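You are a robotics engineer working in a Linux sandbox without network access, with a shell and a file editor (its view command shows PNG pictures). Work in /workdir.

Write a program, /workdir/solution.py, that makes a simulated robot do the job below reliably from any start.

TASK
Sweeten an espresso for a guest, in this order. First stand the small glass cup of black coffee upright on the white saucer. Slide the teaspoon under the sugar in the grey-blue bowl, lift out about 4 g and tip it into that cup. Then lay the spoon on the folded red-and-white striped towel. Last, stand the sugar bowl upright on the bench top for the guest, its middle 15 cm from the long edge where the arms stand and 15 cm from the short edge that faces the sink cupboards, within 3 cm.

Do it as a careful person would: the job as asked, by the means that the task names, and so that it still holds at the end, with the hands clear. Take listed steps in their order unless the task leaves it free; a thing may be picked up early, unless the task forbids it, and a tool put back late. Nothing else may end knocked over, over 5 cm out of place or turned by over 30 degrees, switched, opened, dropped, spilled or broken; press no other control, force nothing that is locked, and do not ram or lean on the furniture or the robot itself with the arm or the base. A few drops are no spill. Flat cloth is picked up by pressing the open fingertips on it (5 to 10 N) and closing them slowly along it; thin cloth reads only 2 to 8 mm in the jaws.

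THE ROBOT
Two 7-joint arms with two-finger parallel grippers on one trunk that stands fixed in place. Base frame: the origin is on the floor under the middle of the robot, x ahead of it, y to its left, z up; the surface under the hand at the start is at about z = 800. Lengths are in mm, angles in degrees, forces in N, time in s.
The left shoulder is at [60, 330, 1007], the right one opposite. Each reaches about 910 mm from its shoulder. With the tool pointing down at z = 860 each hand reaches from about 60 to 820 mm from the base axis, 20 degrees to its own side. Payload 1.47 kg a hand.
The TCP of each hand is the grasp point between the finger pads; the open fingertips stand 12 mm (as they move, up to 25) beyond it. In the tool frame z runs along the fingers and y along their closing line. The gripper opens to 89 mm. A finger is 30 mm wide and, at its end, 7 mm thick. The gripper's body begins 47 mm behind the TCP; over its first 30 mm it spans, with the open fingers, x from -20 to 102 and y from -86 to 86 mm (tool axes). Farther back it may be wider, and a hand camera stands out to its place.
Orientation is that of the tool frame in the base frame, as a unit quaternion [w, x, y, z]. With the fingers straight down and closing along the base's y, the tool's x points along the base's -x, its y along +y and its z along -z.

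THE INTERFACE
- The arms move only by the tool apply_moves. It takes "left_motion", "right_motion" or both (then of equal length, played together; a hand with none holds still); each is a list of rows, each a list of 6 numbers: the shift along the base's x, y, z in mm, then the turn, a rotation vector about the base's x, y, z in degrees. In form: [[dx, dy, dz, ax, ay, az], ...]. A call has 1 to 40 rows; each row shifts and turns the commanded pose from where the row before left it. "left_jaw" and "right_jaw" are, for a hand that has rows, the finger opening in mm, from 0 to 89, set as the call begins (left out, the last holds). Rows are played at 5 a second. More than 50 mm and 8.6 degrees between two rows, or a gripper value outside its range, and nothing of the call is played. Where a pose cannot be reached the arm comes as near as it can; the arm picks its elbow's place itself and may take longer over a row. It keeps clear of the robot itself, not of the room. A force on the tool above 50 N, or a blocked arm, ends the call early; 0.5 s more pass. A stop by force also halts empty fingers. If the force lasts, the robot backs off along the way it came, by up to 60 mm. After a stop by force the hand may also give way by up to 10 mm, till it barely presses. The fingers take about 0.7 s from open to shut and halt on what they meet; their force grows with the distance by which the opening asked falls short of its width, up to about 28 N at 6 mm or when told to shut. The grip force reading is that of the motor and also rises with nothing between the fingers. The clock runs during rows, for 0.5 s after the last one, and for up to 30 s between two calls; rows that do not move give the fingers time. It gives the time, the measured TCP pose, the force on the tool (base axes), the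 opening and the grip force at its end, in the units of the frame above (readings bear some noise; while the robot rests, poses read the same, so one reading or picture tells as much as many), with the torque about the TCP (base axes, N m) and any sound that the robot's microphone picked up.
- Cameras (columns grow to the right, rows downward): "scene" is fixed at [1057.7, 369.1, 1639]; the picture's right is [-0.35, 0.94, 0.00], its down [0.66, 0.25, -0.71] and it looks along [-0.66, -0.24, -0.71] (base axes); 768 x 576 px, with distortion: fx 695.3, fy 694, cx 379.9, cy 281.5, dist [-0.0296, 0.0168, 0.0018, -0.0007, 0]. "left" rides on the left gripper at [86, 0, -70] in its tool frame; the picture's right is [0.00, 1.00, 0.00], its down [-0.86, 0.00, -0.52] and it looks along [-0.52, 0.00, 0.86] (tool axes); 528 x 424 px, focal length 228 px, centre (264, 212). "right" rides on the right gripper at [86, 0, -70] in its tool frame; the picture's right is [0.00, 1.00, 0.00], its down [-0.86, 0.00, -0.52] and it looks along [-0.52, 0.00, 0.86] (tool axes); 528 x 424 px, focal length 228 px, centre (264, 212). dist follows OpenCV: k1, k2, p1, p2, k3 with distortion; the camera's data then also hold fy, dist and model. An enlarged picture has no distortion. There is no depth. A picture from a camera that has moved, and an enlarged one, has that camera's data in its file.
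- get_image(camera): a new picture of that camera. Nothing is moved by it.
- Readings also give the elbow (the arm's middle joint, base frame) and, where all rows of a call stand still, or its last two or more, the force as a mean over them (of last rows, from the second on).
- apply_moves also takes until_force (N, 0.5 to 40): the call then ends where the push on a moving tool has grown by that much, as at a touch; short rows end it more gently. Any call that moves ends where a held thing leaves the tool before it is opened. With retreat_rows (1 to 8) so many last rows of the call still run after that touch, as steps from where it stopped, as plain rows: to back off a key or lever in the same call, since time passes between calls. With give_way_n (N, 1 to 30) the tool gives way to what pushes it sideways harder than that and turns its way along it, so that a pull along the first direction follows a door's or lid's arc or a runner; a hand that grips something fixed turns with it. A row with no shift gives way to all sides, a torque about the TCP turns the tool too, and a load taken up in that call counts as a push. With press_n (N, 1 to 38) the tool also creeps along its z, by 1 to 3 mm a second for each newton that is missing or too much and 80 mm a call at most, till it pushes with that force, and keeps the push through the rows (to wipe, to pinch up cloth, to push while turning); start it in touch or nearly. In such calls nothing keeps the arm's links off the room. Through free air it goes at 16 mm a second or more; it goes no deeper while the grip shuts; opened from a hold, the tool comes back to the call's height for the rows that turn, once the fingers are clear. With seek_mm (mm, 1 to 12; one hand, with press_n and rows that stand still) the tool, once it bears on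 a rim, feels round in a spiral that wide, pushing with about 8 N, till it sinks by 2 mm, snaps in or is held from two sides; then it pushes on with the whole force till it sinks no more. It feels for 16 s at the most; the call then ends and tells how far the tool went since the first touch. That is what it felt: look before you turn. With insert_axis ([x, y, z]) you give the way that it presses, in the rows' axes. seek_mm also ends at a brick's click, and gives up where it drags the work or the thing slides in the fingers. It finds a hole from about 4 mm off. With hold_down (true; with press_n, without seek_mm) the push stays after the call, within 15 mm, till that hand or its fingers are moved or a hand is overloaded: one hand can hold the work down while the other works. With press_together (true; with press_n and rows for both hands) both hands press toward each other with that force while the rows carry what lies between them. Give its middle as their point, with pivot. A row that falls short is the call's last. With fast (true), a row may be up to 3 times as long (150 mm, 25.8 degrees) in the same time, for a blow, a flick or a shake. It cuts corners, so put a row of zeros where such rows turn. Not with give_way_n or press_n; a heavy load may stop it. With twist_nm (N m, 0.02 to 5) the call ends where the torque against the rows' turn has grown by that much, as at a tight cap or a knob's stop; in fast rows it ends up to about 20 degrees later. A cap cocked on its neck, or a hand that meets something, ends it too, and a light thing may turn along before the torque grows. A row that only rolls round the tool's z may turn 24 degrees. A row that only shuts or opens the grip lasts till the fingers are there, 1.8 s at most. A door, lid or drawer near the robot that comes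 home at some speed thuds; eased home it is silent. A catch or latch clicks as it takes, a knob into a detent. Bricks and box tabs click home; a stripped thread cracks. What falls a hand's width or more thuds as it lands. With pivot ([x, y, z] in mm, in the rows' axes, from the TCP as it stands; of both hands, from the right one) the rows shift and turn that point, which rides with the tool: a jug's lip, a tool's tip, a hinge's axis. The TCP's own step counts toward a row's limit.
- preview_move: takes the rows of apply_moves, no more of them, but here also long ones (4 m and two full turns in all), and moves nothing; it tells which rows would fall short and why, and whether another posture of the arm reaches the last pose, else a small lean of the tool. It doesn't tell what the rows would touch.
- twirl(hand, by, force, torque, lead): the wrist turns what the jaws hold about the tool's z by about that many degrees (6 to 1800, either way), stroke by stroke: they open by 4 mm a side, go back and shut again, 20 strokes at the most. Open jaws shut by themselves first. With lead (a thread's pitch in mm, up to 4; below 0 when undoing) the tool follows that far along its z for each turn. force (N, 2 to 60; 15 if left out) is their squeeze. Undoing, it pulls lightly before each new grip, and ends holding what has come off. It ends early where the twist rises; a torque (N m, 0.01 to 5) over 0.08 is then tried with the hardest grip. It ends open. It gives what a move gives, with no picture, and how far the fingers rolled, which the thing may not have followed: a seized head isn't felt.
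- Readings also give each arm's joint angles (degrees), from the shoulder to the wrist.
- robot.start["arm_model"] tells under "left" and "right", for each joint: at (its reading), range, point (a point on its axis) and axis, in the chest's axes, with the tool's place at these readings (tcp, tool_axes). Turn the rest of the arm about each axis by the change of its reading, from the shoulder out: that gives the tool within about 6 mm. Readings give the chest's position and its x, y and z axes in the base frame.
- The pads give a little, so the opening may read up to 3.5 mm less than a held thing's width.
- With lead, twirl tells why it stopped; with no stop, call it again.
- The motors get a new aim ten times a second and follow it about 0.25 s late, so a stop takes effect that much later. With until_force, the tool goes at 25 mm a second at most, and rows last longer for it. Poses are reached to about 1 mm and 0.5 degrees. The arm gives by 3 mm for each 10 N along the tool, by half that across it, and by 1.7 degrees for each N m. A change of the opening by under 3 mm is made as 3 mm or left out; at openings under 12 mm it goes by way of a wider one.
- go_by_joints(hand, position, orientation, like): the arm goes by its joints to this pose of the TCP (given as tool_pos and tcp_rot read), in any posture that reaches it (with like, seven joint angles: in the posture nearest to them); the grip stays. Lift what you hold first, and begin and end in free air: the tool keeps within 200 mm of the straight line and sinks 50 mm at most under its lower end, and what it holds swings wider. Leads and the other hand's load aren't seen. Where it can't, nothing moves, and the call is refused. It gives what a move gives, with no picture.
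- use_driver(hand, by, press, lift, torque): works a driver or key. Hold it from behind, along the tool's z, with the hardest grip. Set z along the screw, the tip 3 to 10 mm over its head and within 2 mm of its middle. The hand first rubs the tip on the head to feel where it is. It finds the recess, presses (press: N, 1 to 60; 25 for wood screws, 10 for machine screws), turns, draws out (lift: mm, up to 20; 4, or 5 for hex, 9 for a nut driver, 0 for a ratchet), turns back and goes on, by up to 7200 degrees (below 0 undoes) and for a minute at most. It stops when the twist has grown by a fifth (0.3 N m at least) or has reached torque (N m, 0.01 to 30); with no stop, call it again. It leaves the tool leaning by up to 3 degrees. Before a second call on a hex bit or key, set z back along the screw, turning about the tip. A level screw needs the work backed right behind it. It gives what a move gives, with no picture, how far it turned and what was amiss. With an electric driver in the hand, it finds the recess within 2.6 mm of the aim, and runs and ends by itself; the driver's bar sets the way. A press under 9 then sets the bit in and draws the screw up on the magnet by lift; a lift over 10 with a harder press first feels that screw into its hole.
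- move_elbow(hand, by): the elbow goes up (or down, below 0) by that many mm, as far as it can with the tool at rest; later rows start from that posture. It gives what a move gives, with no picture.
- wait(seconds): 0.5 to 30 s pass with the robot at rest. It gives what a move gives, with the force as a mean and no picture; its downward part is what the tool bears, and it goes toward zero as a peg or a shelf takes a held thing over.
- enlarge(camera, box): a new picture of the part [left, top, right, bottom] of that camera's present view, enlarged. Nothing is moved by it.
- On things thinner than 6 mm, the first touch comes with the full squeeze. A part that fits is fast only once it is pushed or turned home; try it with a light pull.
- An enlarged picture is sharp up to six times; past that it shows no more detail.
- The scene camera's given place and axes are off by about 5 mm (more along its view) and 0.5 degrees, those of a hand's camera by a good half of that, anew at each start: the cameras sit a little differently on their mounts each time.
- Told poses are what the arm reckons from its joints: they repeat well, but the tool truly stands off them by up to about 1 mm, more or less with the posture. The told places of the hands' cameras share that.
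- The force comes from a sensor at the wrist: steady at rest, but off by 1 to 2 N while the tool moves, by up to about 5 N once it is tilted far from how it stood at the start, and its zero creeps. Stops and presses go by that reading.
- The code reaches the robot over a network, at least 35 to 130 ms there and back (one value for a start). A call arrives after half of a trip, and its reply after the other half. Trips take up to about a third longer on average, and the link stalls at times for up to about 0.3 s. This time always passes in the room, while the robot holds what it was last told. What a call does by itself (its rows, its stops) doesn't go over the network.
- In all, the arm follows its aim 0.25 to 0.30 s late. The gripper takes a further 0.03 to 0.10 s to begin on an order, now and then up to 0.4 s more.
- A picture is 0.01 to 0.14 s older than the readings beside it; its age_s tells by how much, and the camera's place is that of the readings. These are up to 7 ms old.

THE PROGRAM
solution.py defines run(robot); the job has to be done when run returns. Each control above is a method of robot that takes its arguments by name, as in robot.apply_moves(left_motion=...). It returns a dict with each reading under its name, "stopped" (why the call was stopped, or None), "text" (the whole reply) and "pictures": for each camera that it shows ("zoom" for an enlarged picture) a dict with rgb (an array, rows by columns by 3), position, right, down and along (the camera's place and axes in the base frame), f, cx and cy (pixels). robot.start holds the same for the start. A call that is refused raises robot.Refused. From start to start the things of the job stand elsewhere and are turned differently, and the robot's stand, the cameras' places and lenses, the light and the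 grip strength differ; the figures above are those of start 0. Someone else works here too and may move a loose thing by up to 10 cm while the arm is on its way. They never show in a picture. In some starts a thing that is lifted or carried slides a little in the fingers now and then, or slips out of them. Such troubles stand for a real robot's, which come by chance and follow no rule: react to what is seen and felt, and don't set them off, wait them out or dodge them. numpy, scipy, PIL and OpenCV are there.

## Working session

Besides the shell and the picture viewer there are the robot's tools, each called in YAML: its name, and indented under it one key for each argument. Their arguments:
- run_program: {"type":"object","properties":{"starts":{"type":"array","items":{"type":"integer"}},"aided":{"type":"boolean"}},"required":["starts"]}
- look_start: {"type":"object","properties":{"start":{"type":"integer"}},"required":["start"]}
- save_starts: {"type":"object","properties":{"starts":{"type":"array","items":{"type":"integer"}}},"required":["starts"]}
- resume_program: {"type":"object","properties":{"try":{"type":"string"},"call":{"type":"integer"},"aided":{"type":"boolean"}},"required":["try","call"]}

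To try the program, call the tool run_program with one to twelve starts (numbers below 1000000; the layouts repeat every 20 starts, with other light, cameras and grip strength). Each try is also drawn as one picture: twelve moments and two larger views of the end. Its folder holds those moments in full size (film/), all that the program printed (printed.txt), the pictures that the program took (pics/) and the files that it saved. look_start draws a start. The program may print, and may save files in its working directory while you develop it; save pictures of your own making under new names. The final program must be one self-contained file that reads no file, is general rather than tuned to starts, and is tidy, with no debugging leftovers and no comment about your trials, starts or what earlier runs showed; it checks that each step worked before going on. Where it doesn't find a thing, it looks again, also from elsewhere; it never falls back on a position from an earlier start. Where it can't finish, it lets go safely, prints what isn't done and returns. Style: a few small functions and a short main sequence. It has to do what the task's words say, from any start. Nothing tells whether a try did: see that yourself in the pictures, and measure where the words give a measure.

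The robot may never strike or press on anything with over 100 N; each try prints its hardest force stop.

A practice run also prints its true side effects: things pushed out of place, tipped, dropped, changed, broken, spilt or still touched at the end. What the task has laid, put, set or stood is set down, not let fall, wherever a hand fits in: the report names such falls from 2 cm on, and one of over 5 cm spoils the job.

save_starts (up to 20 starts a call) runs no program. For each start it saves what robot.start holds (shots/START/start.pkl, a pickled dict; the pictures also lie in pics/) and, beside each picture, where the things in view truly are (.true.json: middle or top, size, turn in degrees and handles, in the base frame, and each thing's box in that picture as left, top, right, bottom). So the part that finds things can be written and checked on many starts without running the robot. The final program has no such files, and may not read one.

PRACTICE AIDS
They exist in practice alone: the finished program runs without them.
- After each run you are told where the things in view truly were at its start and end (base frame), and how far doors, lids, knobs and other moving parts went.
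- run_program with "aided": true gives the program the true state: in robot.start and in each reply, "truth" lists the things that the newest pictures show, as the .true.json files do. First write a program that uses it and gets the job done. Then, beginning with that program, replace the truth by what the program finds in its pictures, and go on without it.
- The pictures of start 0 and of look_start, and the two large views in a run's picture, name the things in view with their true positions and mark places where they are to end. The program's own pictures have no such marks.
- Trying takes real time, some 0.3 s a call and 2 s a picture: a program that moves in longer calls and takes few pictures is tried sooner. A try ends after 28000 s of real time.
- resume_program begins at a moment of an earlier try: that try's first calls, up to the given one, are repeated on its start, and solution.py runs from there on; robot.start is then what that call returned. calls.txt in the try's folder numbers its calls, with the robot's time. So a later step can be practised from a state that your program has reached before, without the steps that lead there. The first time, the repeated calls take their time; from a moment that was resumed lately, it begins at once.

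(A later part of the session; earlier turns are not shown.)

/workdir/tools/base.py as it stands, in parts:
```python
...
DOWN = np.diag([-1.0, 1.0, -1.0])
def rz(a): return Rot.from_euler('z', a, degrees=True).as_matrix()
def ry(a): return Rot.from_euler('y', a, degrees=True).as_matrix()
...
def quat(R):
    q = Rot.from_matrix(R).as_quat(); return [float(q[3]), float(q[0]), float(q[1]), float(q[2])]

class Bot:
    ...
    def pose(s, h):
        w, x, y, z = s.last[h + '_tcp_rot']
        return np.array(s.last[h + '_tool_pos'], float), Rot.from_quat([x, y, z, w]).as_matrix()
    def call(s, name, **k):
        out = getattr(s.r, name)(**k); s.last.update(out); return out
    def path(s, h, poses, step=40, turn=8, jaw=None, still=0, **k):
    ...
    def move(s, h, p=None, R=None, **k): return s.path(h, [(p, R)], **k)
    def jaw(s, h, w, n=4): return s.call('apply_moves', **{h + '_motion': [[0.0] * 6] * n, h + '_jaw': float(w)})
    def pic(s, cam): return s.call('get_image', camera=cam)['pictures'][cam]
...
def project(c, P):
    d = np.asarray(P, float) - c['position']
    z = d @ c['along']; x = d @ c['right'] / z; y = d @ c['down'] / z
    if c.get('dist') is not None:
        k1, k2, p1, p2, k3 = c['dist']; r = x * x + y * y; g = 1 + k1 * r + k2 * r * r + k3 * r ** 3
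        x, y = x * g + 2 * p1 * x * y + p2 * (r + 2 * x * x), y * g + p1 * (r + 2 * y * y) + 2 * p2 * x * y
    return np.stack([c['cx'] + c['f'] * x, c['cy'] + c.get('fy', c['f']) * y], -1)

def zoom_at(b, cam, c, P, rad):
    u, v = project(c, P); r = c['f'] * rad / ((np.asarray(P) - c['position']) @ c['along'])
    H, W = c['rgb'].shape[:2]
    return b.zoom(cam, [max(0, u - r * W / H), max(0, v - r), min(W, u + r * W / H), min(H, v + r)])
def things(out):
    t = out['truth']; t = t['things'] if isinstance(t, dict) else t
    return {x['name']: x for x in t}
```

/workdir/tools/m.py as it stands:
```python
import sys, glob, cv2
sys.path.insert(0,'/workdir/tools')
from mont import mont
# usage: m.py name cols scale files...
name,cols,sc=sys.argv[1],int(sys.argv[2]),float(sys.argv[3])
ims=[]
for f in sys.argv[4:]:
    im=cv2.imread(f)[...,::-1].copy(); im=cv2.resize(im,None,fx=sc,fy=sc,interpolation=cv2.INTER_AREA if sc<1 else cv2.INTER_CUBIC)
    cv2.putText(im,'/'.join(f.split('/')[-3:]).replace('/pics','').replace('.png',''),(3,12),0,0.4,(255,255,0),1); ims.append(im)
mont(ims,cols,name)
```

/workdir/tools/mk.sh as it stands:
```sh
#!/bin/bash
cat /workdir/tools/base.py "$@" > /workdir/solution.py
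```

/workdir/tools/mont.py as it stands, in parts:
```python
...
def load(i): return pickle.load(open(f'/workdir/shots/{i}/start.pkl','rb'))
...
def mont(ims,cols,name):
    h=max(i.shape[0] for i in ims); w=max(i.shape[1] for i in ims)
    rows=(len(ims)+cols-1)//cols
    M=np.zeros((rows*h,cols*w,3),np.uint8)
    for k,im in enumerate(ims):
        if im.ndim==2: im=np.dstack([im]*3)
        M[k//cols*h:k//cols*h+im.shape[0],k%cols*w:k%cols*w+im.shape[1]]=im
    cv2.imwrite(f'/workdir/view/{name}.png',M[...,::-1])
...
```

View /workdir/view/a.png

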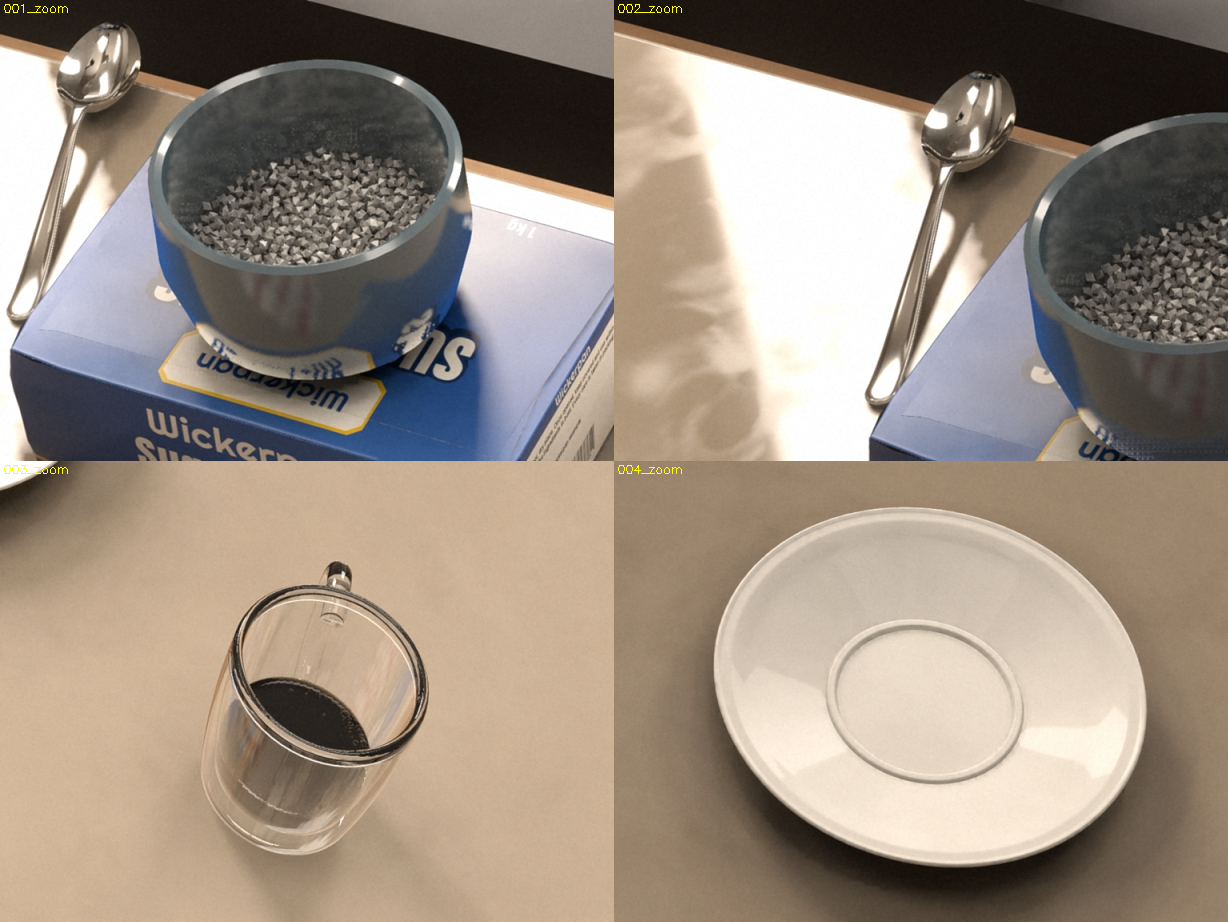

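View /workdir/view/b.png

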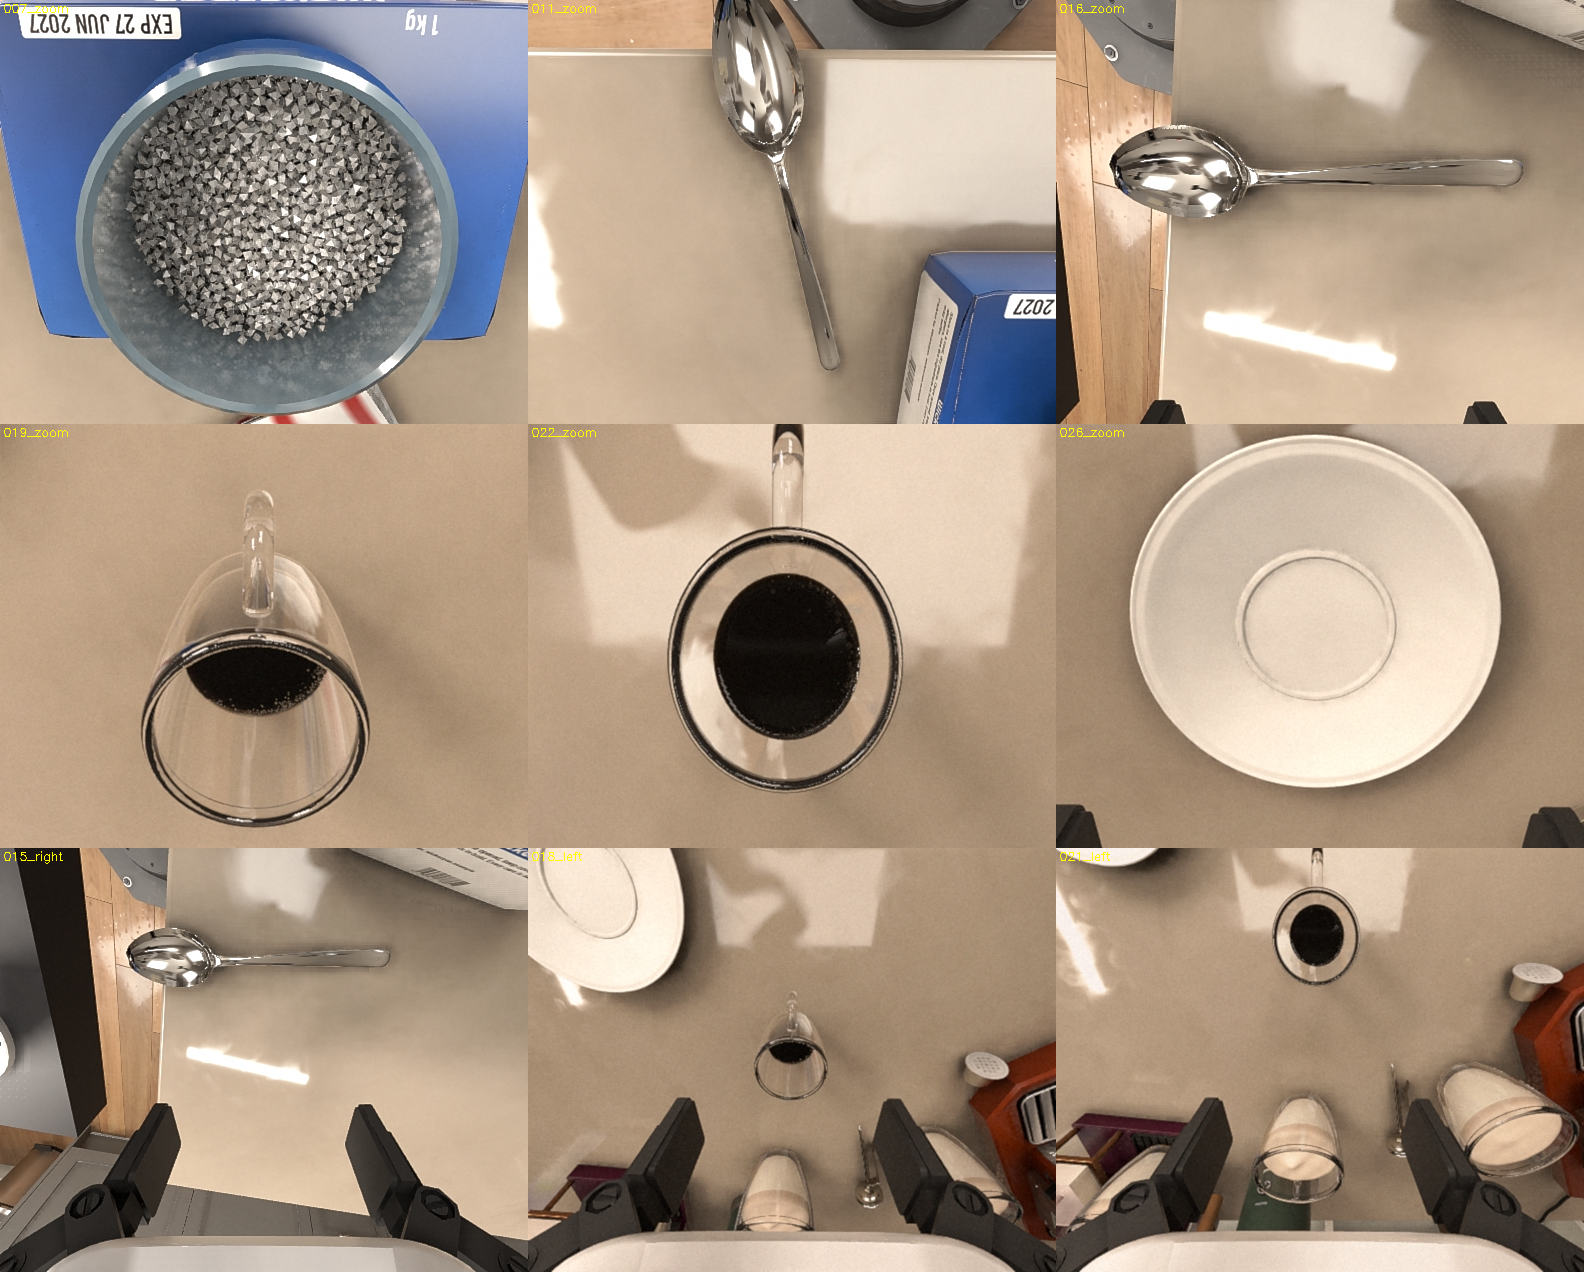

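```bash
cd /workdir && cat > exp/e2.py <<'E'
def show(b, tag, h='right'):
    l = b.last
    print(tag, l['t'], l[h + '_tool_pos'], l[h + '_force'], l[h + '_wrist_torque'], l[h + '_width'], l[h + '_grip_force'], l[h + '_joint angles'])
def tr(b, *names):
    T = things(b.last)
    for n in names: print('   ', T.get(n))
def look_at(eye, target, c_tool, Rc_tool):
    a = np.array(target, float) - eye; a /= np.linalg.norm(a)
    r = np.cross(a, [0, 0, 1.0]); r /= np.linalg.norm(r); d = np.cross(a, r)
    return r, d, a
def run(robot):
    b = Bot(robot); T = things(robot.start)
    bowl = np.array(T['sugar bowl']['centre']); sp = np.array(T['teaspoon']['centre']); yaw = T['teaspoon']['yaw']
    sc = robot.start['pictures']['scene']
    u = rz(yaw) @ [1, 0, 0]
    R = rz(yaw + 180) @ DOWN
    g = sp - 45 * u; g[2] = 826
    b.move('right', g + [0, 0, 150], rz((yaw + 180 - 360) / 2) @ DOWN); show(b, 'half')
    b.move('right', g + [0, 0, 150], R, jaw=24); show(b, 'over')
    if abs(b.last['right_joint angles'][6]) > 170 or np.linalg.norm(b.pose('right')[1] - R) > 0.05:
        b.call('go_by_joints', hand='right', position=list(g + [0, 0, 150]), orientation=quat(R)); show(b, 'joints')
    b.move('right', g + [0, 0, 20], R); c = b.pic('right'); show(b, 'low')
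    b.move('right', g + [0, 0, -6], R, step=2, until_force=4); show(b, 'touch')
    b.move('right', b.pose('right')[0] + [0, 0, 1.5], R, still=3); show(b, 'up')
    zoom_at(b, 'scene', sc, g, 100)
    b.jaw('right', 0, 6); show(b, 'shut'); c = b.pic('right'); tr(b, 'teaspoon')
    b.move('right', g + [0, 0, 200], R, step=20); c = b.pic('right'); show(b, 'lift'); tr(b, 'teaspoon')
    P = np.array([480, 30, 1020.0])
    b.move('right', P, rz(-90) @ DOWN, step=30); show(b, 'shown'); c = b.pic('right');  tr(b, 'teaspoon')
    # side view of the spoon through the fixed camera: roll it
    v = sc['position'] - (P + [0, 45, -20]); v /= np.linalg.norm(v)
    zoom_at(b, 'scene', sc, P + [0, 45, -20], 70)
    b.move('right', P, ry(-50) @ rz(-90) @ DOWN); show(b, 'rolled')
    zoom_at(b, 'scene', sc, P + [15, 45, -10], 65); tr(b, 'teaspoon'); print(b.last['right_tcp_rot'])
    zoom_at(b, 'scene', sc, P + [-50, 30, 40], 160)
    zoom_at(b, 'scene', sc, bowl, 60)
    b.move('right', P, rz(-90) @ DOWN)
E
tools/mk.sh exp/e2.py
```

```text
(no output)
```

run_program:
  starts: [3]
  aided: true

```text
start 3: the program ran to its end; ended at 24 s after 19 calls; force stops 0; side effects: teaspoon is still touched; picture: runs/003_start3/film.png
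truly, at the start (base frame, mm): small glass cup middle [757.0, 428.0, 838.0], turned 67.0 degrees; saucer middle [519.0, 310.0, 810.0], turned 59.0 degrees; teaspoon middle [577.0, -353.0, 807.0], turned 29.0 degrees; sugar bowl middle [500.0, -100.0, 883.0], turned -90.0 degrees; folded tea towel middle [718.0, -115.0, 808.0], turned 29.0 degrees; coffee bench front top [520.0, 470.0, 800.0], turned -90.0 degrees; sugar box middle [500.0, -100.0, 827.0], turned -90.0 degrees; cup size dial middle [732.0, 695.0, 1063.0], turned to -50.0 degrees (shut -50.0, open 50.0); steam machine brew button middle [738.0, 697.0, 1031.0], slid to -0.0 (shut 0.0, open 2.0); folding cup shelf middle [701.0, 779.0, 945.0], turned to 92.0 degrees (shut 0.0, open 92.0)
truly, at the end (base frame, mm): small glass cup middle [757.0, 428.0, 838.0], turned 67.0 degrees; saucer middle [519.0, 310.0, 810.0], turned 59.0 degrees; teaspoon middle [480.0, 76.0, 1000.0], turned 89.0 degrees; sugar bowl middle [500.0, -100.0, 883.0], turned -90.0 degrees; folded tea towel middle [718.0, -115.0, 808.0], turned 29.0 degrees; coffee bench front top [520.0, 470.0, 800.0], turned -90.0 degrees; sugar box middle [500.0, -100.0, 827.0], turned -90.0 degrees; cup size dial middle [732.0, 695.0, 1063.0], turned to -50.0 degrees (shut -50.0, open 50.0); steam machine brew button middle [738.0, 697.0, 1031.0], slid to -0.0 (shut 0.0, open 2.0); folding cup shelf middle [701.0, 779.0, 945.0], turned to 92.0 degrees (shut 0.0, open 92.0)
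truly, parts that move: cup size dial turns from -50 (shut) to 50 (open) degrees: -50 at the start, -50 to -50 on the way, -50 at the end; steam machine brew button slides from 0 (shut) to 2 (open) mm: -0 at the start, -0 to -0 on the way, -0 at the end; folding cup shelf turns from 0 (shut) to 92 (open) degrees: 92 at the start, 92 to 92 on the way, 92 at the end
half 2.6 [537.8, -374.5, 975.0] [0.2, 0.1, -0.4] [-0.02, 0.04, 0.01] 88.8 0.0 [96.3, -11.0, -97.3, 113.3, -12.2, 65.9, -100.5]
over 5.2 [538.0, -374.5, 977.0] [0.1, -0.1, 0.2] [0.01, 0.01, 0.01] 24.0 0.0 [103.4, -5.2, -106.7, 113.4, -5.7, 65.1, -29.7]
low 6.6 [538.0, -374.0, 845.8] [0.3, 0.1, 0.1] [0.01, 0.03, -0.01] 24.0 0.0 [118.5, -21.7, -121.1, 123.0, -25.1, 48.4, -16.6]
stopped stopped in row 12 (right hand): the force on the tool changed by as much as was asked; the commanded pose now lies on the row's line, as far along as the tool got
touch 9.7 [538.0, -375.8, 825.3] [-0.1, -0.2, 0.8] [0.03, 0.04, 0.0] 24.0 0.0 [120.2, -24.5, -123.6, 123.7, -28.6, 46.0, -13.9]
up 11.1 [538.0, -375.9, 826.5] [0.1, -0.1, 0.0] [0.02, 0.01, 0.0] 24.0 0.0 [119.7, -24.0, -123.2, 124.2, -28.4, 45.4, -14.1]
shut 13.3 [537.9, -375.9, 826.5] [-0.1, -0.3, 0.0] [0.02, 0.0, 0.0] 8.4 26.2 [119.7, -24.0, -123.2, 124.2, -28.4, 45.5, -14.1]
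    {'name': 'teaspoon', 'centre': [578.0, -354.0, 807.0], 'size': [140.0, 29.0, 14.0], 'yaw': 28.0, 'tilt': 0, 'foot_top_z': [800.0, 815.0], 'handles': [[561.0, -364.0, 807.0]]}
lift 16.0 [537.2, -375.2, 1025.0] [0.2, -0.5, -0.1] [0.04, 0.05, 0.0] 8.4 26.5 [99.3, -0.7, -104.3, 107.1, -0.7, 72.8, -33.6]
    {'name': 'teaspoon', 'centre': [577.0, -353.0, 1006.0], 'size': [140.0, 29.0, 14.0], 'yaw': 28.0, 'tilt': 1, 'foot_top_z': [999.0, 1014.0], 'handles': [[560.0, -363.0, 1006.0]]}
shown 19.5 [480.6, 29.5, 1020.6] [0.0, -0.3, -0.5] [0.03, 0.0, -0.01] 8.4 25.9 [89.0, 26.1, -62.0, 88.3, 23.4, 79.7, -65.1]
    {'name': 'teaspoon', 'centre': [480.0, 75.0, 1001.0], 'size': [140.0, 29.0, 14.0], 'yaw': 90.0, 'tilt': 1, 'foot_top_z': [994.0, 1009.0], 'handles': [[480.0, 56.0, 1001.0]]}
rolled 21.6 [479.9, 29.2, 1020.0] [0.0, -0.3, 0.3] [0.08, 0.03, 0.08] 8.4 25.6 [141.4, 34.4, -99.5, 130.6, -8.3, 20.0, -31.5]
    {'name': 'teaspoon', 'centre': [495.0, 75.0, 1008.0], 'size': [140.0, 29.0, 14.0], 'yaw': 90.0, 'tilt': 49, 'foot_top_z': [991.0, 1024.0], 'handles': [[495.0, 55.0, 1008.0]]}
[0.299, 0.642, 0.64, 0.3]
```

```bash
cd /workdir; cd runs/003_start3/pics; ls *.png | tr '\n' ' '; python3 /workdir/tools/m.py a 3 0.75 $(ls *zoom.png) $(ls *right.png | tail -4)
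```

```text
000_left.png 000_right.png 000_scene.png 005_right.png 009_zoom.png 011_right.png 013_right.png 016_right.png 017_zoom.png 019_zoom.png 020_zoom.png 021_zoom.png 
```

View /workdir/view/a.png

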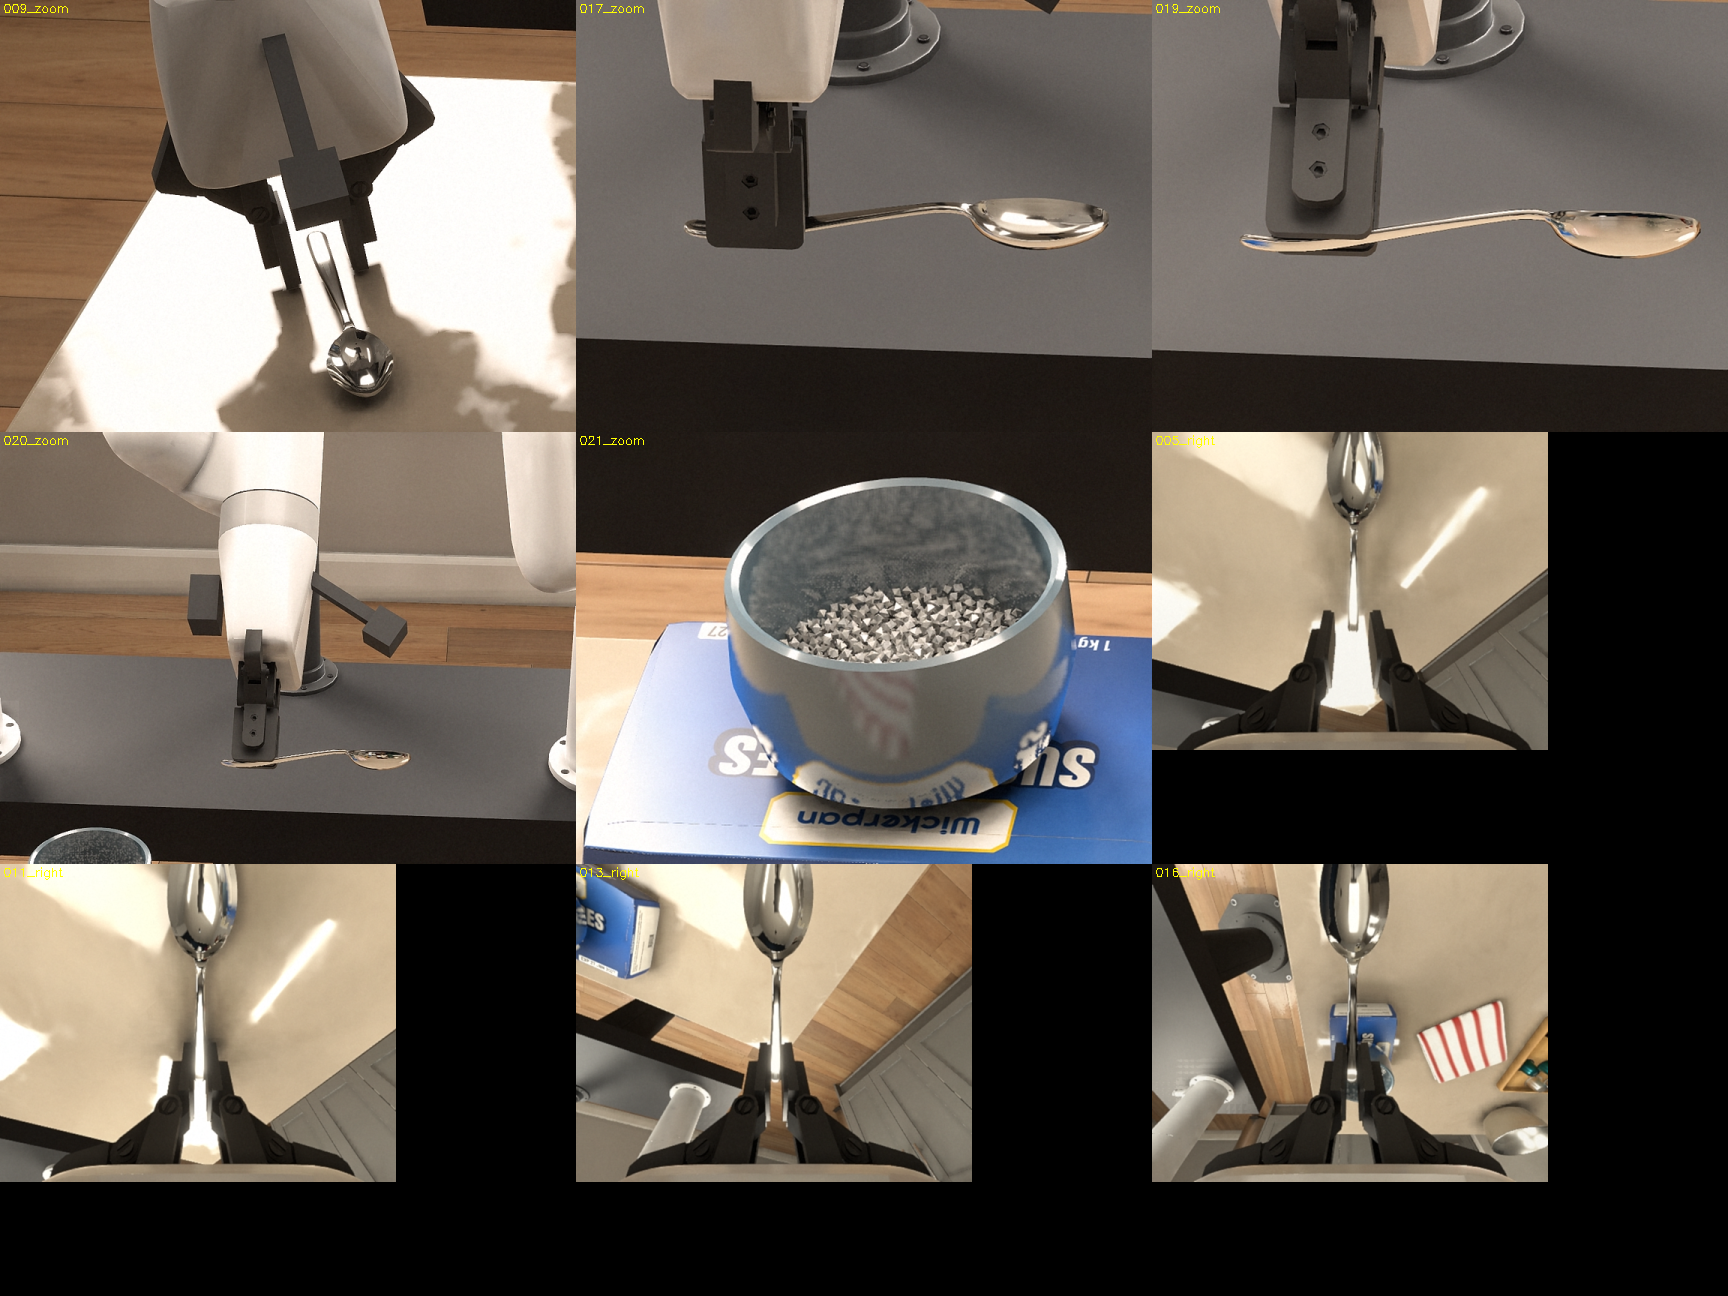

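```bash
cd /workdir; cat > tools/ana.py <<'E'
import sys, json, glob
sys.path.insert(0,'/workdir/tools')
from base import *
from mont import mont, load, truth
def cam(path):
    c=json.load(open(path.replace('.png','.json')))
    for k in ('position','right','down','along'): c[k]=np.array(c[k])
    c['rgb']=cv2.imread(path)[...,::-1].copy(); return c
def rect(c,o,a,b,ra,rb,s=6,grid=10):
    A,B=np.meshgrid(np.arange(ra[0],ra[1],1/s),np.arange(rb[1],rb[0],-1/s))
    P=np.array(o)+A[...,None]*np.array(a)+B[...,None]*np.array(b)
    uv=project(c,P).astype(np.float32)
    im=cv2.remap(c['rgb'],uv[...,0],uv[...,1],cv2.INTER_CUBIC)
    if grid:
        g=im.copy()
        for x in range(int(np.ceil(ra[0]/grid))*grid,ra[1],grid):
            X=int((x-ra[0])*s); cv2.line(g,(X,0),(X,im.shape[0]),(0,255,0),1); cv2.putText(im,str(x),(X+1,10),0,0.35,(255,255,0),1)
        for y in range(int(np.ceil(rb[0]/grid))*grid,rb[1],grid):
            Y=int((rb[1]-y)*s); cv2.line(g,(0,Y),(im.shape[1],Y),(0,255,0),1); cv2.putText(im,str(y),(0,Y-1),0,0.35,(255,255,0),1)
        im=cv2.addWeighted(im,0.75,g,0.25,0)
    return im
E
python3 -c "
import sys; sys.path.insert(0,'tools')
from ana import *
c=cam('runs/003_start3/pics/019_zoom.png')
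R=ry(-50)@rz(-90)@DOWN; P=np.array([479.9,29.2,1020])
print(R.T@(c['position']-P))
a=rect(c,P,R[:,0],-R[:,2],(-40,130),(-45,20),s=8)
c=cam('runs/002_start0/pics/016_zoom.png')
u=rz(-165)@[1,0,0]
b=rect(c,[334,-188,810],u,np.cross([0,0,1],u),(-85,85),(-25,25),s=8)
mont([a,b],1,'a')
c=cam('runs/003_start3/pics/021_zoom.png')
a=rect(c,[500,-100,854],c['right'],[0,0,1],(-60,60),(-30,100),s=5)
c=cam('runs/002_start0/pics/007_zoom.png')
ims=[a]+[rect(c,[400,-50,z],[0,1,0],[-1,0,0],(-60,60),(-60,60),s=5) for z in (912,875)]
mont(ims,3,'b')
"
```

```text
[ 153.         1313.84535279  452.81509356]
```

View /workdir/view/a.png

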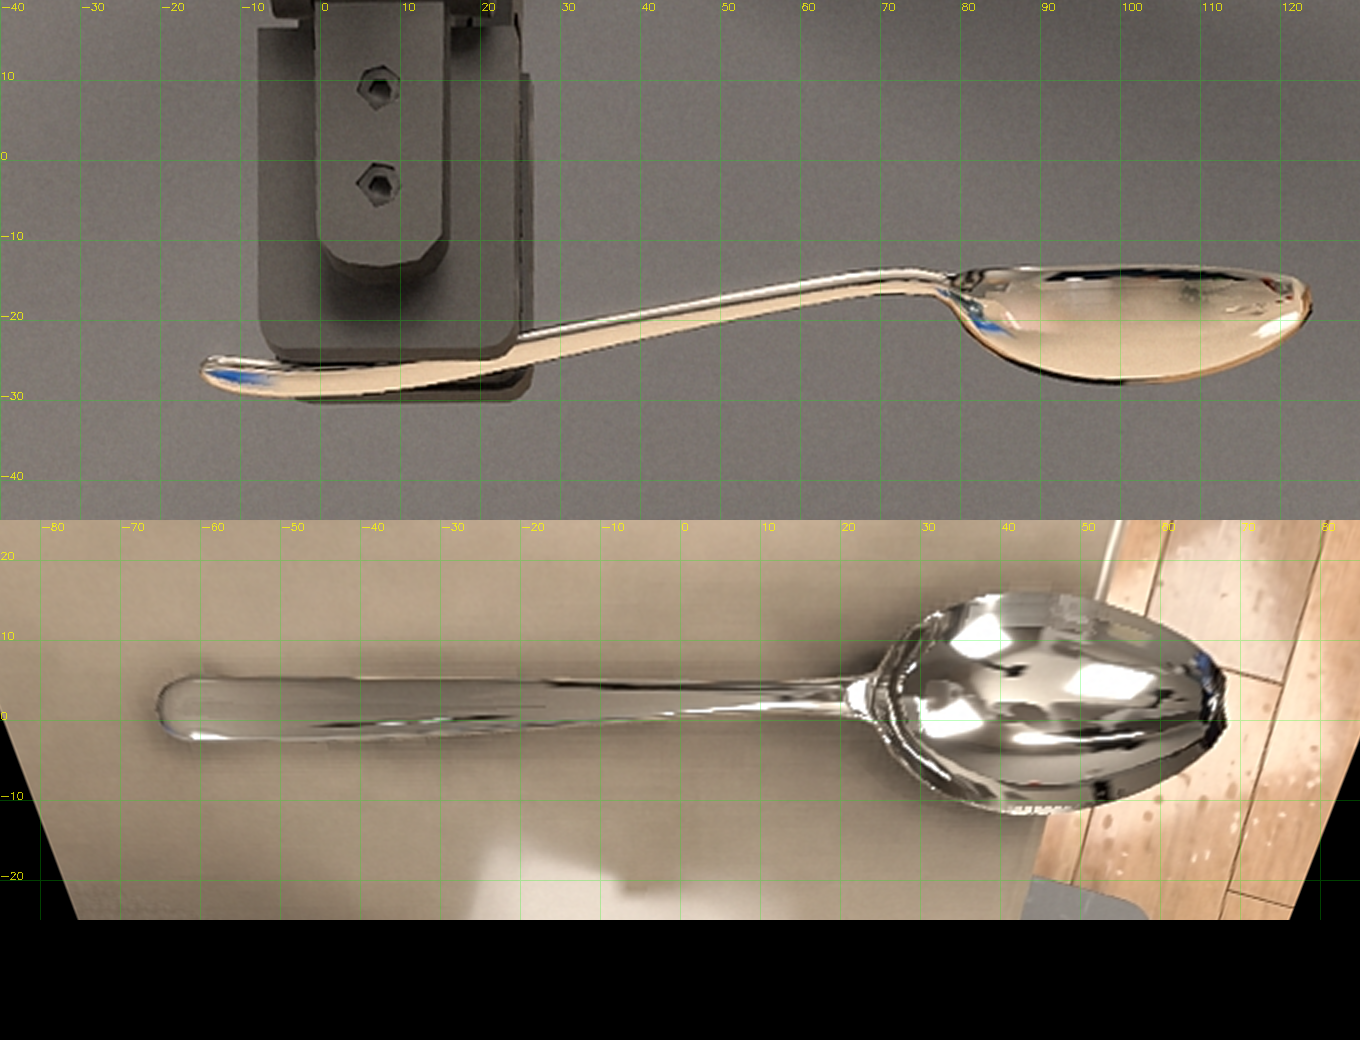

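View /workdir/view/b.png

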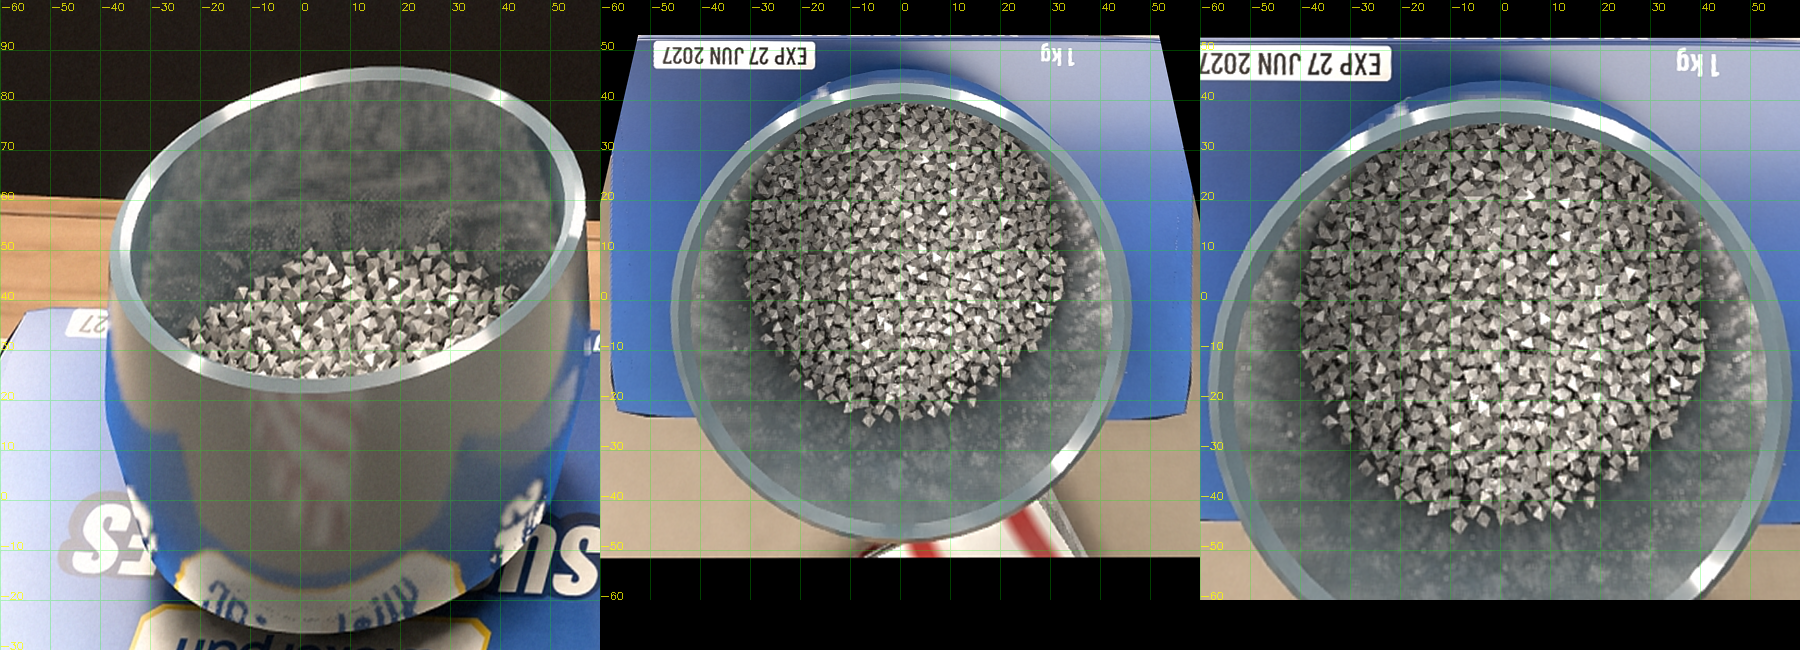

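```bash
cd /workdir && cat >> tools/base.py <<'E'
def show(b, tag, h='right'):
    l = b.last
    print(tag, l['t'], l[h + '_tool_pos'], l[h + '_force'], l[h + '_wrist_torque'], l[h + '_width'], l[h + '_grip_force'], l[h + '_joint angles'])
def tr(b, *names):
    T = things(b.last)
    for n in names:
        t = T.get(n, {}); print('   ', n, {k: v for k, v in t.items() if k not in ('name', 'size', 'box', 'handles')})
E
python3 -c "
import sys; sys.path.insert(0,'tools')
from ana import *
for i in range(20):
    s=load(i); o=[]
    for h in ('left','right'):
        c=s['pictures'][h]; w,x,y,z=s[h+'_tcp_rot']; R=Rot.from_quat([x,y,z,w]).as_matrix()
        o+=[np.round(R.T@(c['position']-s[h+'_tool_pos']),0), np.round(np.degrees(np.arctan2(-(R.T@c['along'])[0],(R.T@c['along'])[2])),0), c['f'], c.get('dist') is not None]
    print(i,*o, s['pictures']['scene']['f'])
"
cat > exp/e3.py <<'E'
def run(robot):
    b = Bot(robot); T = things(robot.start)
    bowl = np.array(T['sugar bowl']['centre']); sp = np.array(T['teaspoon']['centre']); yaw = T['teaspoon']['yaw']
    sc = robot.start['pictures']['scene']
    u = rz(yaw) @ [1, 0, 0]
    R = rz(yaw + 180) @ DOWN
    g = sp - 45 * u; g[2] = 826
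    b.move('right', g + [0, 0, 150], rz((yaw + 180 - 360) / 2) @ DOWN)
    b.move('right', g + [0, 0, 150], R, jaw=24)
    b.move('right', g + [0, 0, 8], R)
    b.move('right', g + [0, 0, -6], R, step=2, until_force=3); show(b, 'touch')
    b.move('right', b.pose('right')[0] + [0, 0, 1.0], R, still=1)
    b.jaw('right', 0, 6); show(b, 'shut')
    TIP = np.array([115, 0, b.pose('right')[0][2] - 810])
    b.move('right', g + [0, 0, 170], R, step=30)
    rim = np.array([bowl[0], bowl[1], 912.0]); az = 90
    def at(s, z, p):
        R = rz(az) @ ry(p) @ rz(180) @ DOWN
        return rim + rz(az) @ [s, 0, z] - R @ TIP, R
    b.move('right', *at(0, 50, 0), step=30)
    b.move('right', *at(-10, 10, 45), step=30); show(b, 'over'); c = b.pic('right'); tr(b, 'teaspoon')
    for k, pts in enumerate([[(-10, -20, 45), (4, -35, 45)], [(18, -47, 45)], [(30, -46, 39)], [(35, -38, 33)], [(37, -25, 23)], [(37, -10, 12)], [(30, 15, -3)]]):
        t0 = time.time()
        b.path('right', [at(*q) for q in pts], step=3, turn=2.5, still=1); show(b, 'w%d' % k); print(time.time() - t0)
        c = b.pic('right'); tr(b, 'teaspoon', 'sugar bowl')
        zoom_at(b, 'scene', sc, rim, 60)
    b.path('right', [at(30, 70, -3)], step=10)
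    zoom_at(b, 'scene', sc, rim + [0, 10, 70], 50)
    print(things(b.last))
E
tools/mk.sh exp/e3.py
```

```text
0 [ 87.  -0. -71.] 31.0 228.5 False [ 86.   1. -70.] 31.0 228.5 False 695.3
1 [ 86.  -1. -71.] 31.0 228.5 False [ 87.   1. -70.] 31.0 228.5 False 614.7
2 [ 86.   1. -71.] 31.0 228.5 False [ 86.  -1. -70.] 31.0 228.5 False 556.7
3 [ 87.   1. -71.] 31.0 228.5 False [ 85.  -0. -70.] 31.0 228.5 False 756.6
4 [ 87.   1. -71.] 31.0 228.5 False [ 85.   0. -70.] 31.0 228.5 False 606.6
5 [ 87.  -0. -71.] 31.0 228.5 False [ 86.   1. -70.] 31.0 228.5 False 585.6
6 [ 86.   0. -71.] 31.0 228.5 False [ 86.  -1. -70.] 31.0 228.5 False 612.2
7 [ 87.  -0. -71.] 31.0 228.5 False [ 86.   0. -69.] 31.0 228.5 False 556.2
8 [ 87.  -1. -71.] 31.0 228.5 False [ 86.   1. -70.] 31.0 228.5 False 649.0
9 [ 87.  -0. -71.] 31.0 228.5 False [ 86.   0. -70.] 31.0 228.5 False 579.0
10 [ 87.  -1. -71.] 31.0 228.5 False [ 86.   1. -70.] 31.0 228.5 False 569.6
11 [ 86.   0. -71.] 31.0 228.5 False [ 87.  -1. -70.] 31.0 228.5 False 608.7
12 [ 85.   0. -71.] 31.0 228.5 False [ 87.  -0. -70.] 31.0 228.5 False 554.4
13 [ 86.   1. -70.] 31.0 228.5 False [ 86.  -1. -70.] 31.0 228.5 False 622.4
14 [ 87.   0. -71.] 31.0 228.5 False [ 85.   0. -70.] 31.0 228.5 False 595.2
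15 [ 86.  -1. -71.] 31.0 228.5 False [ 86.   1. -70.] 31.0 228.5 False 582.4
16 [ 86.   1. -71.] 31.0 228.5 False [ 87.  -1. -70.] 31.0 228.5 False 579.3
17 [ 86.   0. -71.] 31.0 228.5 False [ 87.  -1. -70.] 31.0 228.5 False 756.6
18 [ 86.   1. -71.] 31.0 228.5 False [ 86.  -1. -70.] 31.0 228.5 False 727.0
19 [ 86.  -1. -71.] 31.0 228.5 False [ 87.   1. -70.] 31.0 228.5 False 598.9
```

run_program:
  starts: [16]
  aided: true

```text
start 16: the program ran to its end; ended at 37 s after 33 calls; force stops 0; side effects: spilled 4 ml or g; teaspoon is still touched; something was spilt; picture: runs/004_start16/film.png
truly, at the start (base frame, mm): small glass cup middle [686.0, 419.0, 838.0], turned -139.0 degrees; saucer middle [508.0, 304.0, 810.0], turned -21.0 degrees; teaspoon middle [525.0, -318.0, 807.0], turned 104.0 degrees; sugar bowl middle [500.0, -100.0, 883.0], turned -90.0 degrees; folded tea towel middle [709.0, -118.0, 808.0], turned -137.0 degrees; coffee bench front top [520.0, 470.0, 800.0], turned -90.0 degrees; sugar box middle [500.0, -100.0, 827.0], turned -90.0 degrees; cup size dial middle [732.0, 695.0, 1063.0], turned to -50.0 degrees (shut -50.0, open 50.0); folding cup shelf middle [701.0, 778.0, 945.0], turned to 92.0 degrees (shut 0.0, open 92.0)
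truly, at the end (base frame, mm): small glass cup middle [686.0, 419.0, 838.0], turned -139.0 degrees; saucer middle [508.0, 304.0, 810.0], turned -21.0 degrees; teaspoon middle [500.0, -139.0, 976.0], turned 90.0 degrees; sugar bowl middle [500.0, -100.0, 883.0], turned -90.0 degrees; folded tea towel middle [709.0, -118.0, 808.0], turned -137.0 degrees; coffee bench front top [520.0, 470.0, 800.0], turned -90.0 degrees; sugar box middle [500.0, -100.0, 827.0], turned -90.0 degrees; cup size dial middle [732.0, 695.0, 1063.0], turned to -50.0 degrees (shut -50.0, open 50.0); decaf coffee capsule middle [874.0, -166.0, 818.0], turned 55.0 degrees; folding cup shelf middle [701.0, 778.0, 945.0], turned to 92.0 degrees (shut 0.0, open 92.0); dark coffee capsule middle [883.0, -71.0, 818.0], turned -38.0 degrees
truly, parts that move: cup size dial turns from -50 (shut) to 50 (open) degrees: -50 at the start, -50 to -50 on the way, -50 at the end; folding cup shelf turns from 0 (shut) to 92 (open) degrees: 92 at the start, 92 to 92 on the way, 92 at the end

3.264953851699829
    teaspoon {'centre': [500.0, -132.0, 915.0], 'yaw': 90.0, 'tilt': 11, 'foot_top_z': [894.0, 936.0]}
    sugar bowl {'centre': [500.0, -100.0, 883.0], 'yaw': -90.0, 'tilt': 0, 'foot_top_z': [854.0, 912.0]}
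w6 34.9 [499.8, -185.4, 936.0] [0.2, 0.3, -0.4] [-0.07, 0.04, -0.01] 8.5 27.9 [42.0, 0.2, -25.0, 122.2, 3.2, 57.0, -74.5]
4.016338109970093
    teaspoon {'centre': [500.0, -140.0, 920.0], 'yaw': 90.0, 'tilt': 4, 'foot_top_z': [908.0, 931.0]}
    sugar bowl {'centre': [500.0, -100.0, 883.0], 'yaw': -90.0, 'tilt': 0, 'foot_top_z': [854.0, 912.0]}
{'small glass cup': {'name': 'small glass cup', 'centre': [686.0, 419.0, 838.0], 'size': [82.0, 56.0, 76.0], 'yaw': -139.0, 'tilt': 0, 'foot_top_z': [800.0, 876.0]}, 'saucer': {'name': 'saucer', 'centre': [508.0, 304.0, 810.0], 'size': [150.0, 148.0, 20.0], 'yaw': -21.0, 'tilt': 0, 'foot_top_z': [800.0, 820.0]}, 'teaspoon': {'name': 'teaspoon', 'centre': [500.0, -139.0, 976.0], 'size': [140.0, 29.0, 14.0], 'yaw': 90.0, 'tilt': 5, 'foot_top_z': [964.0, 989.0], 'handles': [[500.0, -159.0, 975.0]]}, 'sugar bowl': {'name': 'sugar bowl', 'centre': [500.0, -100.0, 883.0], 'size': [96.0, 94.0, 58.0], 'yaw': -90.0, 'tilt': 0, 'foot_top_z': [854.0, 912.0]}, 'folded tea towel': {'name': 'folded tea towel', 'centre': [709.0, -118.0, 808.0], 'size': [158.0, 164.0, 17.0], 'yaw': -137.0, 'tilt': 0, 'foot_top_z': [799.0, 817.0]}, 'coffee bench front': {'name': 'coffee bench front', 'top': [520.0, 470.0, 800.0], 'size': [1800.0, 250.0], 'yaw': -90.0}, 'sugar box': {'name': 'sugar box', 'centre': [500.0, -100.0, 827.0], 'size': [170.0, 112.0, 54.0], 'yaw': -90.0, 'tilt': 0, 'foot_top_z': [800.0, 854.0]}, 'cup size dial': {'name': 'cup size dial', 'centre': [732.0, 695.0, 1063.0], 'handles': [[729.0, 693.0, 1063.0]], 'moves': 'turns', 'axis': [0.82, 0.57, 0.0], 'pivot': [738.0, 700.0, 1063.0], 'now': -50.0, 'shut_open': [-50.0, 50.0]}, 'decaf coffee capsule': {'name': 'decaf coffee capsule', 'centre': [874.0, -166.0, 818.0], 'size': [37.0, 37.0, 26.0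], 'yaw': 55.0, 'tilt': 0, 'foot_top_z': [805.0, 830.0]}, 'folding cup shelf': {'name': 'folding cup shelf', 'centre': [701.0, 778.0, 945.0], 'handles': [[700.0, 779.0, 1000.0]], 'moves': 'turns', 'axis': [-0.82, -0.57, 0.0], 'pivot': [700.0, 774.0, 888.0], 'now': 92.0, 'shut_open': [0.0, 92.0]}, 'dark coffee capsule': {'name': 'dark coffee capsule', 'centre': [883.0, -71.0, 818.0], 'size': [37.0, 37.0, 26.0], 'yaw': -38.0, 'tilt': 0, 'foot_top_z': [805.0, 830.0]}}
```

```bash
cd /workdir; cut -c1-170 runs/004_start16/printed.txt | grep -v 'sugar bowl' | head -30; cd runs/004_start16/pics; python3 /workdir/tools/m.py a 4 0.55 $(ls *zoom.png) ;  python3 /workdir/tools/m.py b 4 0.8 $(ls *right.png | tail -8)
```

```text
stopped stopped in row 7 (right hand): the force on the tool changed by as much as was asked; the commanded pose now lies on the row's line, as far along as the tool got
touch 8.8 [536.1, -362.0, 825.1] [0.1, 0.1, 0.3] [0.01, 0.02, 0.0] 23.7 0.1 [33.6, 16.9, -38.3, 125.4, 15.7, 42.3, -119.2]
shut 11.8 [536.1, -362.0, 826.2] [-0.1, -0.1, 0.2] [-0.02, -0.02, 0.0] 8.5 28.7 [33.7, 16.7, -38.4, 125.4, 15.5, 42.4, -119.0]
over 18.2 [500.2, -178.8, 1015.3] [-0.9, 0.3, -1.5] [-0.17, -0.09, 0.09] 8.5 27.3 [57.2, 17.1, -23.5, 95.2, -29.8, 95.4, -52.9]
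    teaspoon {'centre': [500.0, -160.0, 970.0], 'yaw': 90.0, 'tilt': 44, 'foot_top_z': [916.0, 1024.0]}
w0 23.4 [499.4, -165.6, 969.1] [-0.6, 0.6, -1.1] [-0.19, -0.05, 0.06] 8.5 28.0 [56.6, 21.3, -22.2, 97.0, -28.2, 91.5, -49.3]
11.97232723236084
    teaspoon {'centre': [500.0, -147.0, 924.0], 'yaw': 89.0, 'tilt': 45, 'foot_top_z': [869.0, 978.0]}
w1 25.6 [500.4, -152.1, 957.9] [-0.8, 0.3, -0.7] [-0.13, -0.08, 0.08] 8.5 28.8 [56.7, 22.9, -21.4, 96.1, -27.3, 90.5, -48.6]
9.48945665359497
    teaspoon {'centre': [500.0, -133.0, 913.0], 'yaw': 90.0, 'tilt': 44, 'foot_top_z': [859.0, 967.0]}
w2 27.2 [499.7, -148.6, 950.7] [-0.7, 0.4, -1.5] [-0.2, -0.08, 0.08] 8.5 28.3 [55.2, 20.4, -21.0, 98.6, -24.3, 86.3, -48.8]
5.2685089111328125
    teaspoon {'centre': [500.0, -125.0, 908.0], 'yaw': 89.0, 'tilt': 38, 'foot_top_z': [859.0, 957.0]}
w3 28.8 [500.7, -153.4, 950.0] [-0.3, 0.5, -0.8] [-0.12, -0.02, 0.02] 8.5 28.2 [53.4, 16.4, -21.0, 102.5, -22.0, 81.4, -50.7]
5.817919015884399
    teaspoon {'centre': [501.0, -126.0, 910.0], 'yaw': 90.0, 'tilt': 32, 'foot_top_z': [866.0, 953.0]}
w4 30.8 [499.8, -162.0, 947.4] [0.0, 0.4, -0.8] [-0.11, 0.01, 0.0] 8.5 28.0 [50.1, 10.4, -21.4, 108.7, -16.9, 73.7, -55.0]
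5.084336996078491
    teaspoon {'centre': [500.0, -128.0, 912.0], 'yaw': 90.0, 'tilt': 22, 'foot_top_z': [879.0, 946.0]}
w5 32.8 [499.8, -172.6, 942.5] [0.0, 0.3, -0.8] [-0.08, 0.01, 0.0] 8.5 27.8 [46.4, 4.8, -22.5, 115.5, -9.9, 65.2, -61.7]
3.264953851699829
    teaspoon {'centre': [500.0, -132.0, 915.0], 'yaw': 90.0, 'tilt': 11, 'foot_top_z': [894.0, 936.0]}
w6 34.9 [499.8, -185.4, 936.0] [0.2, 0.3, -0.4] [-0.07, 0.04, -0.01] 8.5 27.9 [42.0, 0.2, -25.0, 122.2, 3.2, 57.0, -74.5]
4.016338109970093
    teaspoon {'centre': [500.0, -140.0, 920.0], 'yaw': 90.0, 'tilt': 4, 'foot_top_z': [908.0, 931.0]}
{'small glass cup': {'name': 'small glass cup', 'centre': [686.0, 419.0, 838.0], 'size': [82.0, 56.0, 76.0], 'yaw': -139.0, 'tilt': 0, 'foot_top_z': [800.0, 876.0]}, 'sau
```

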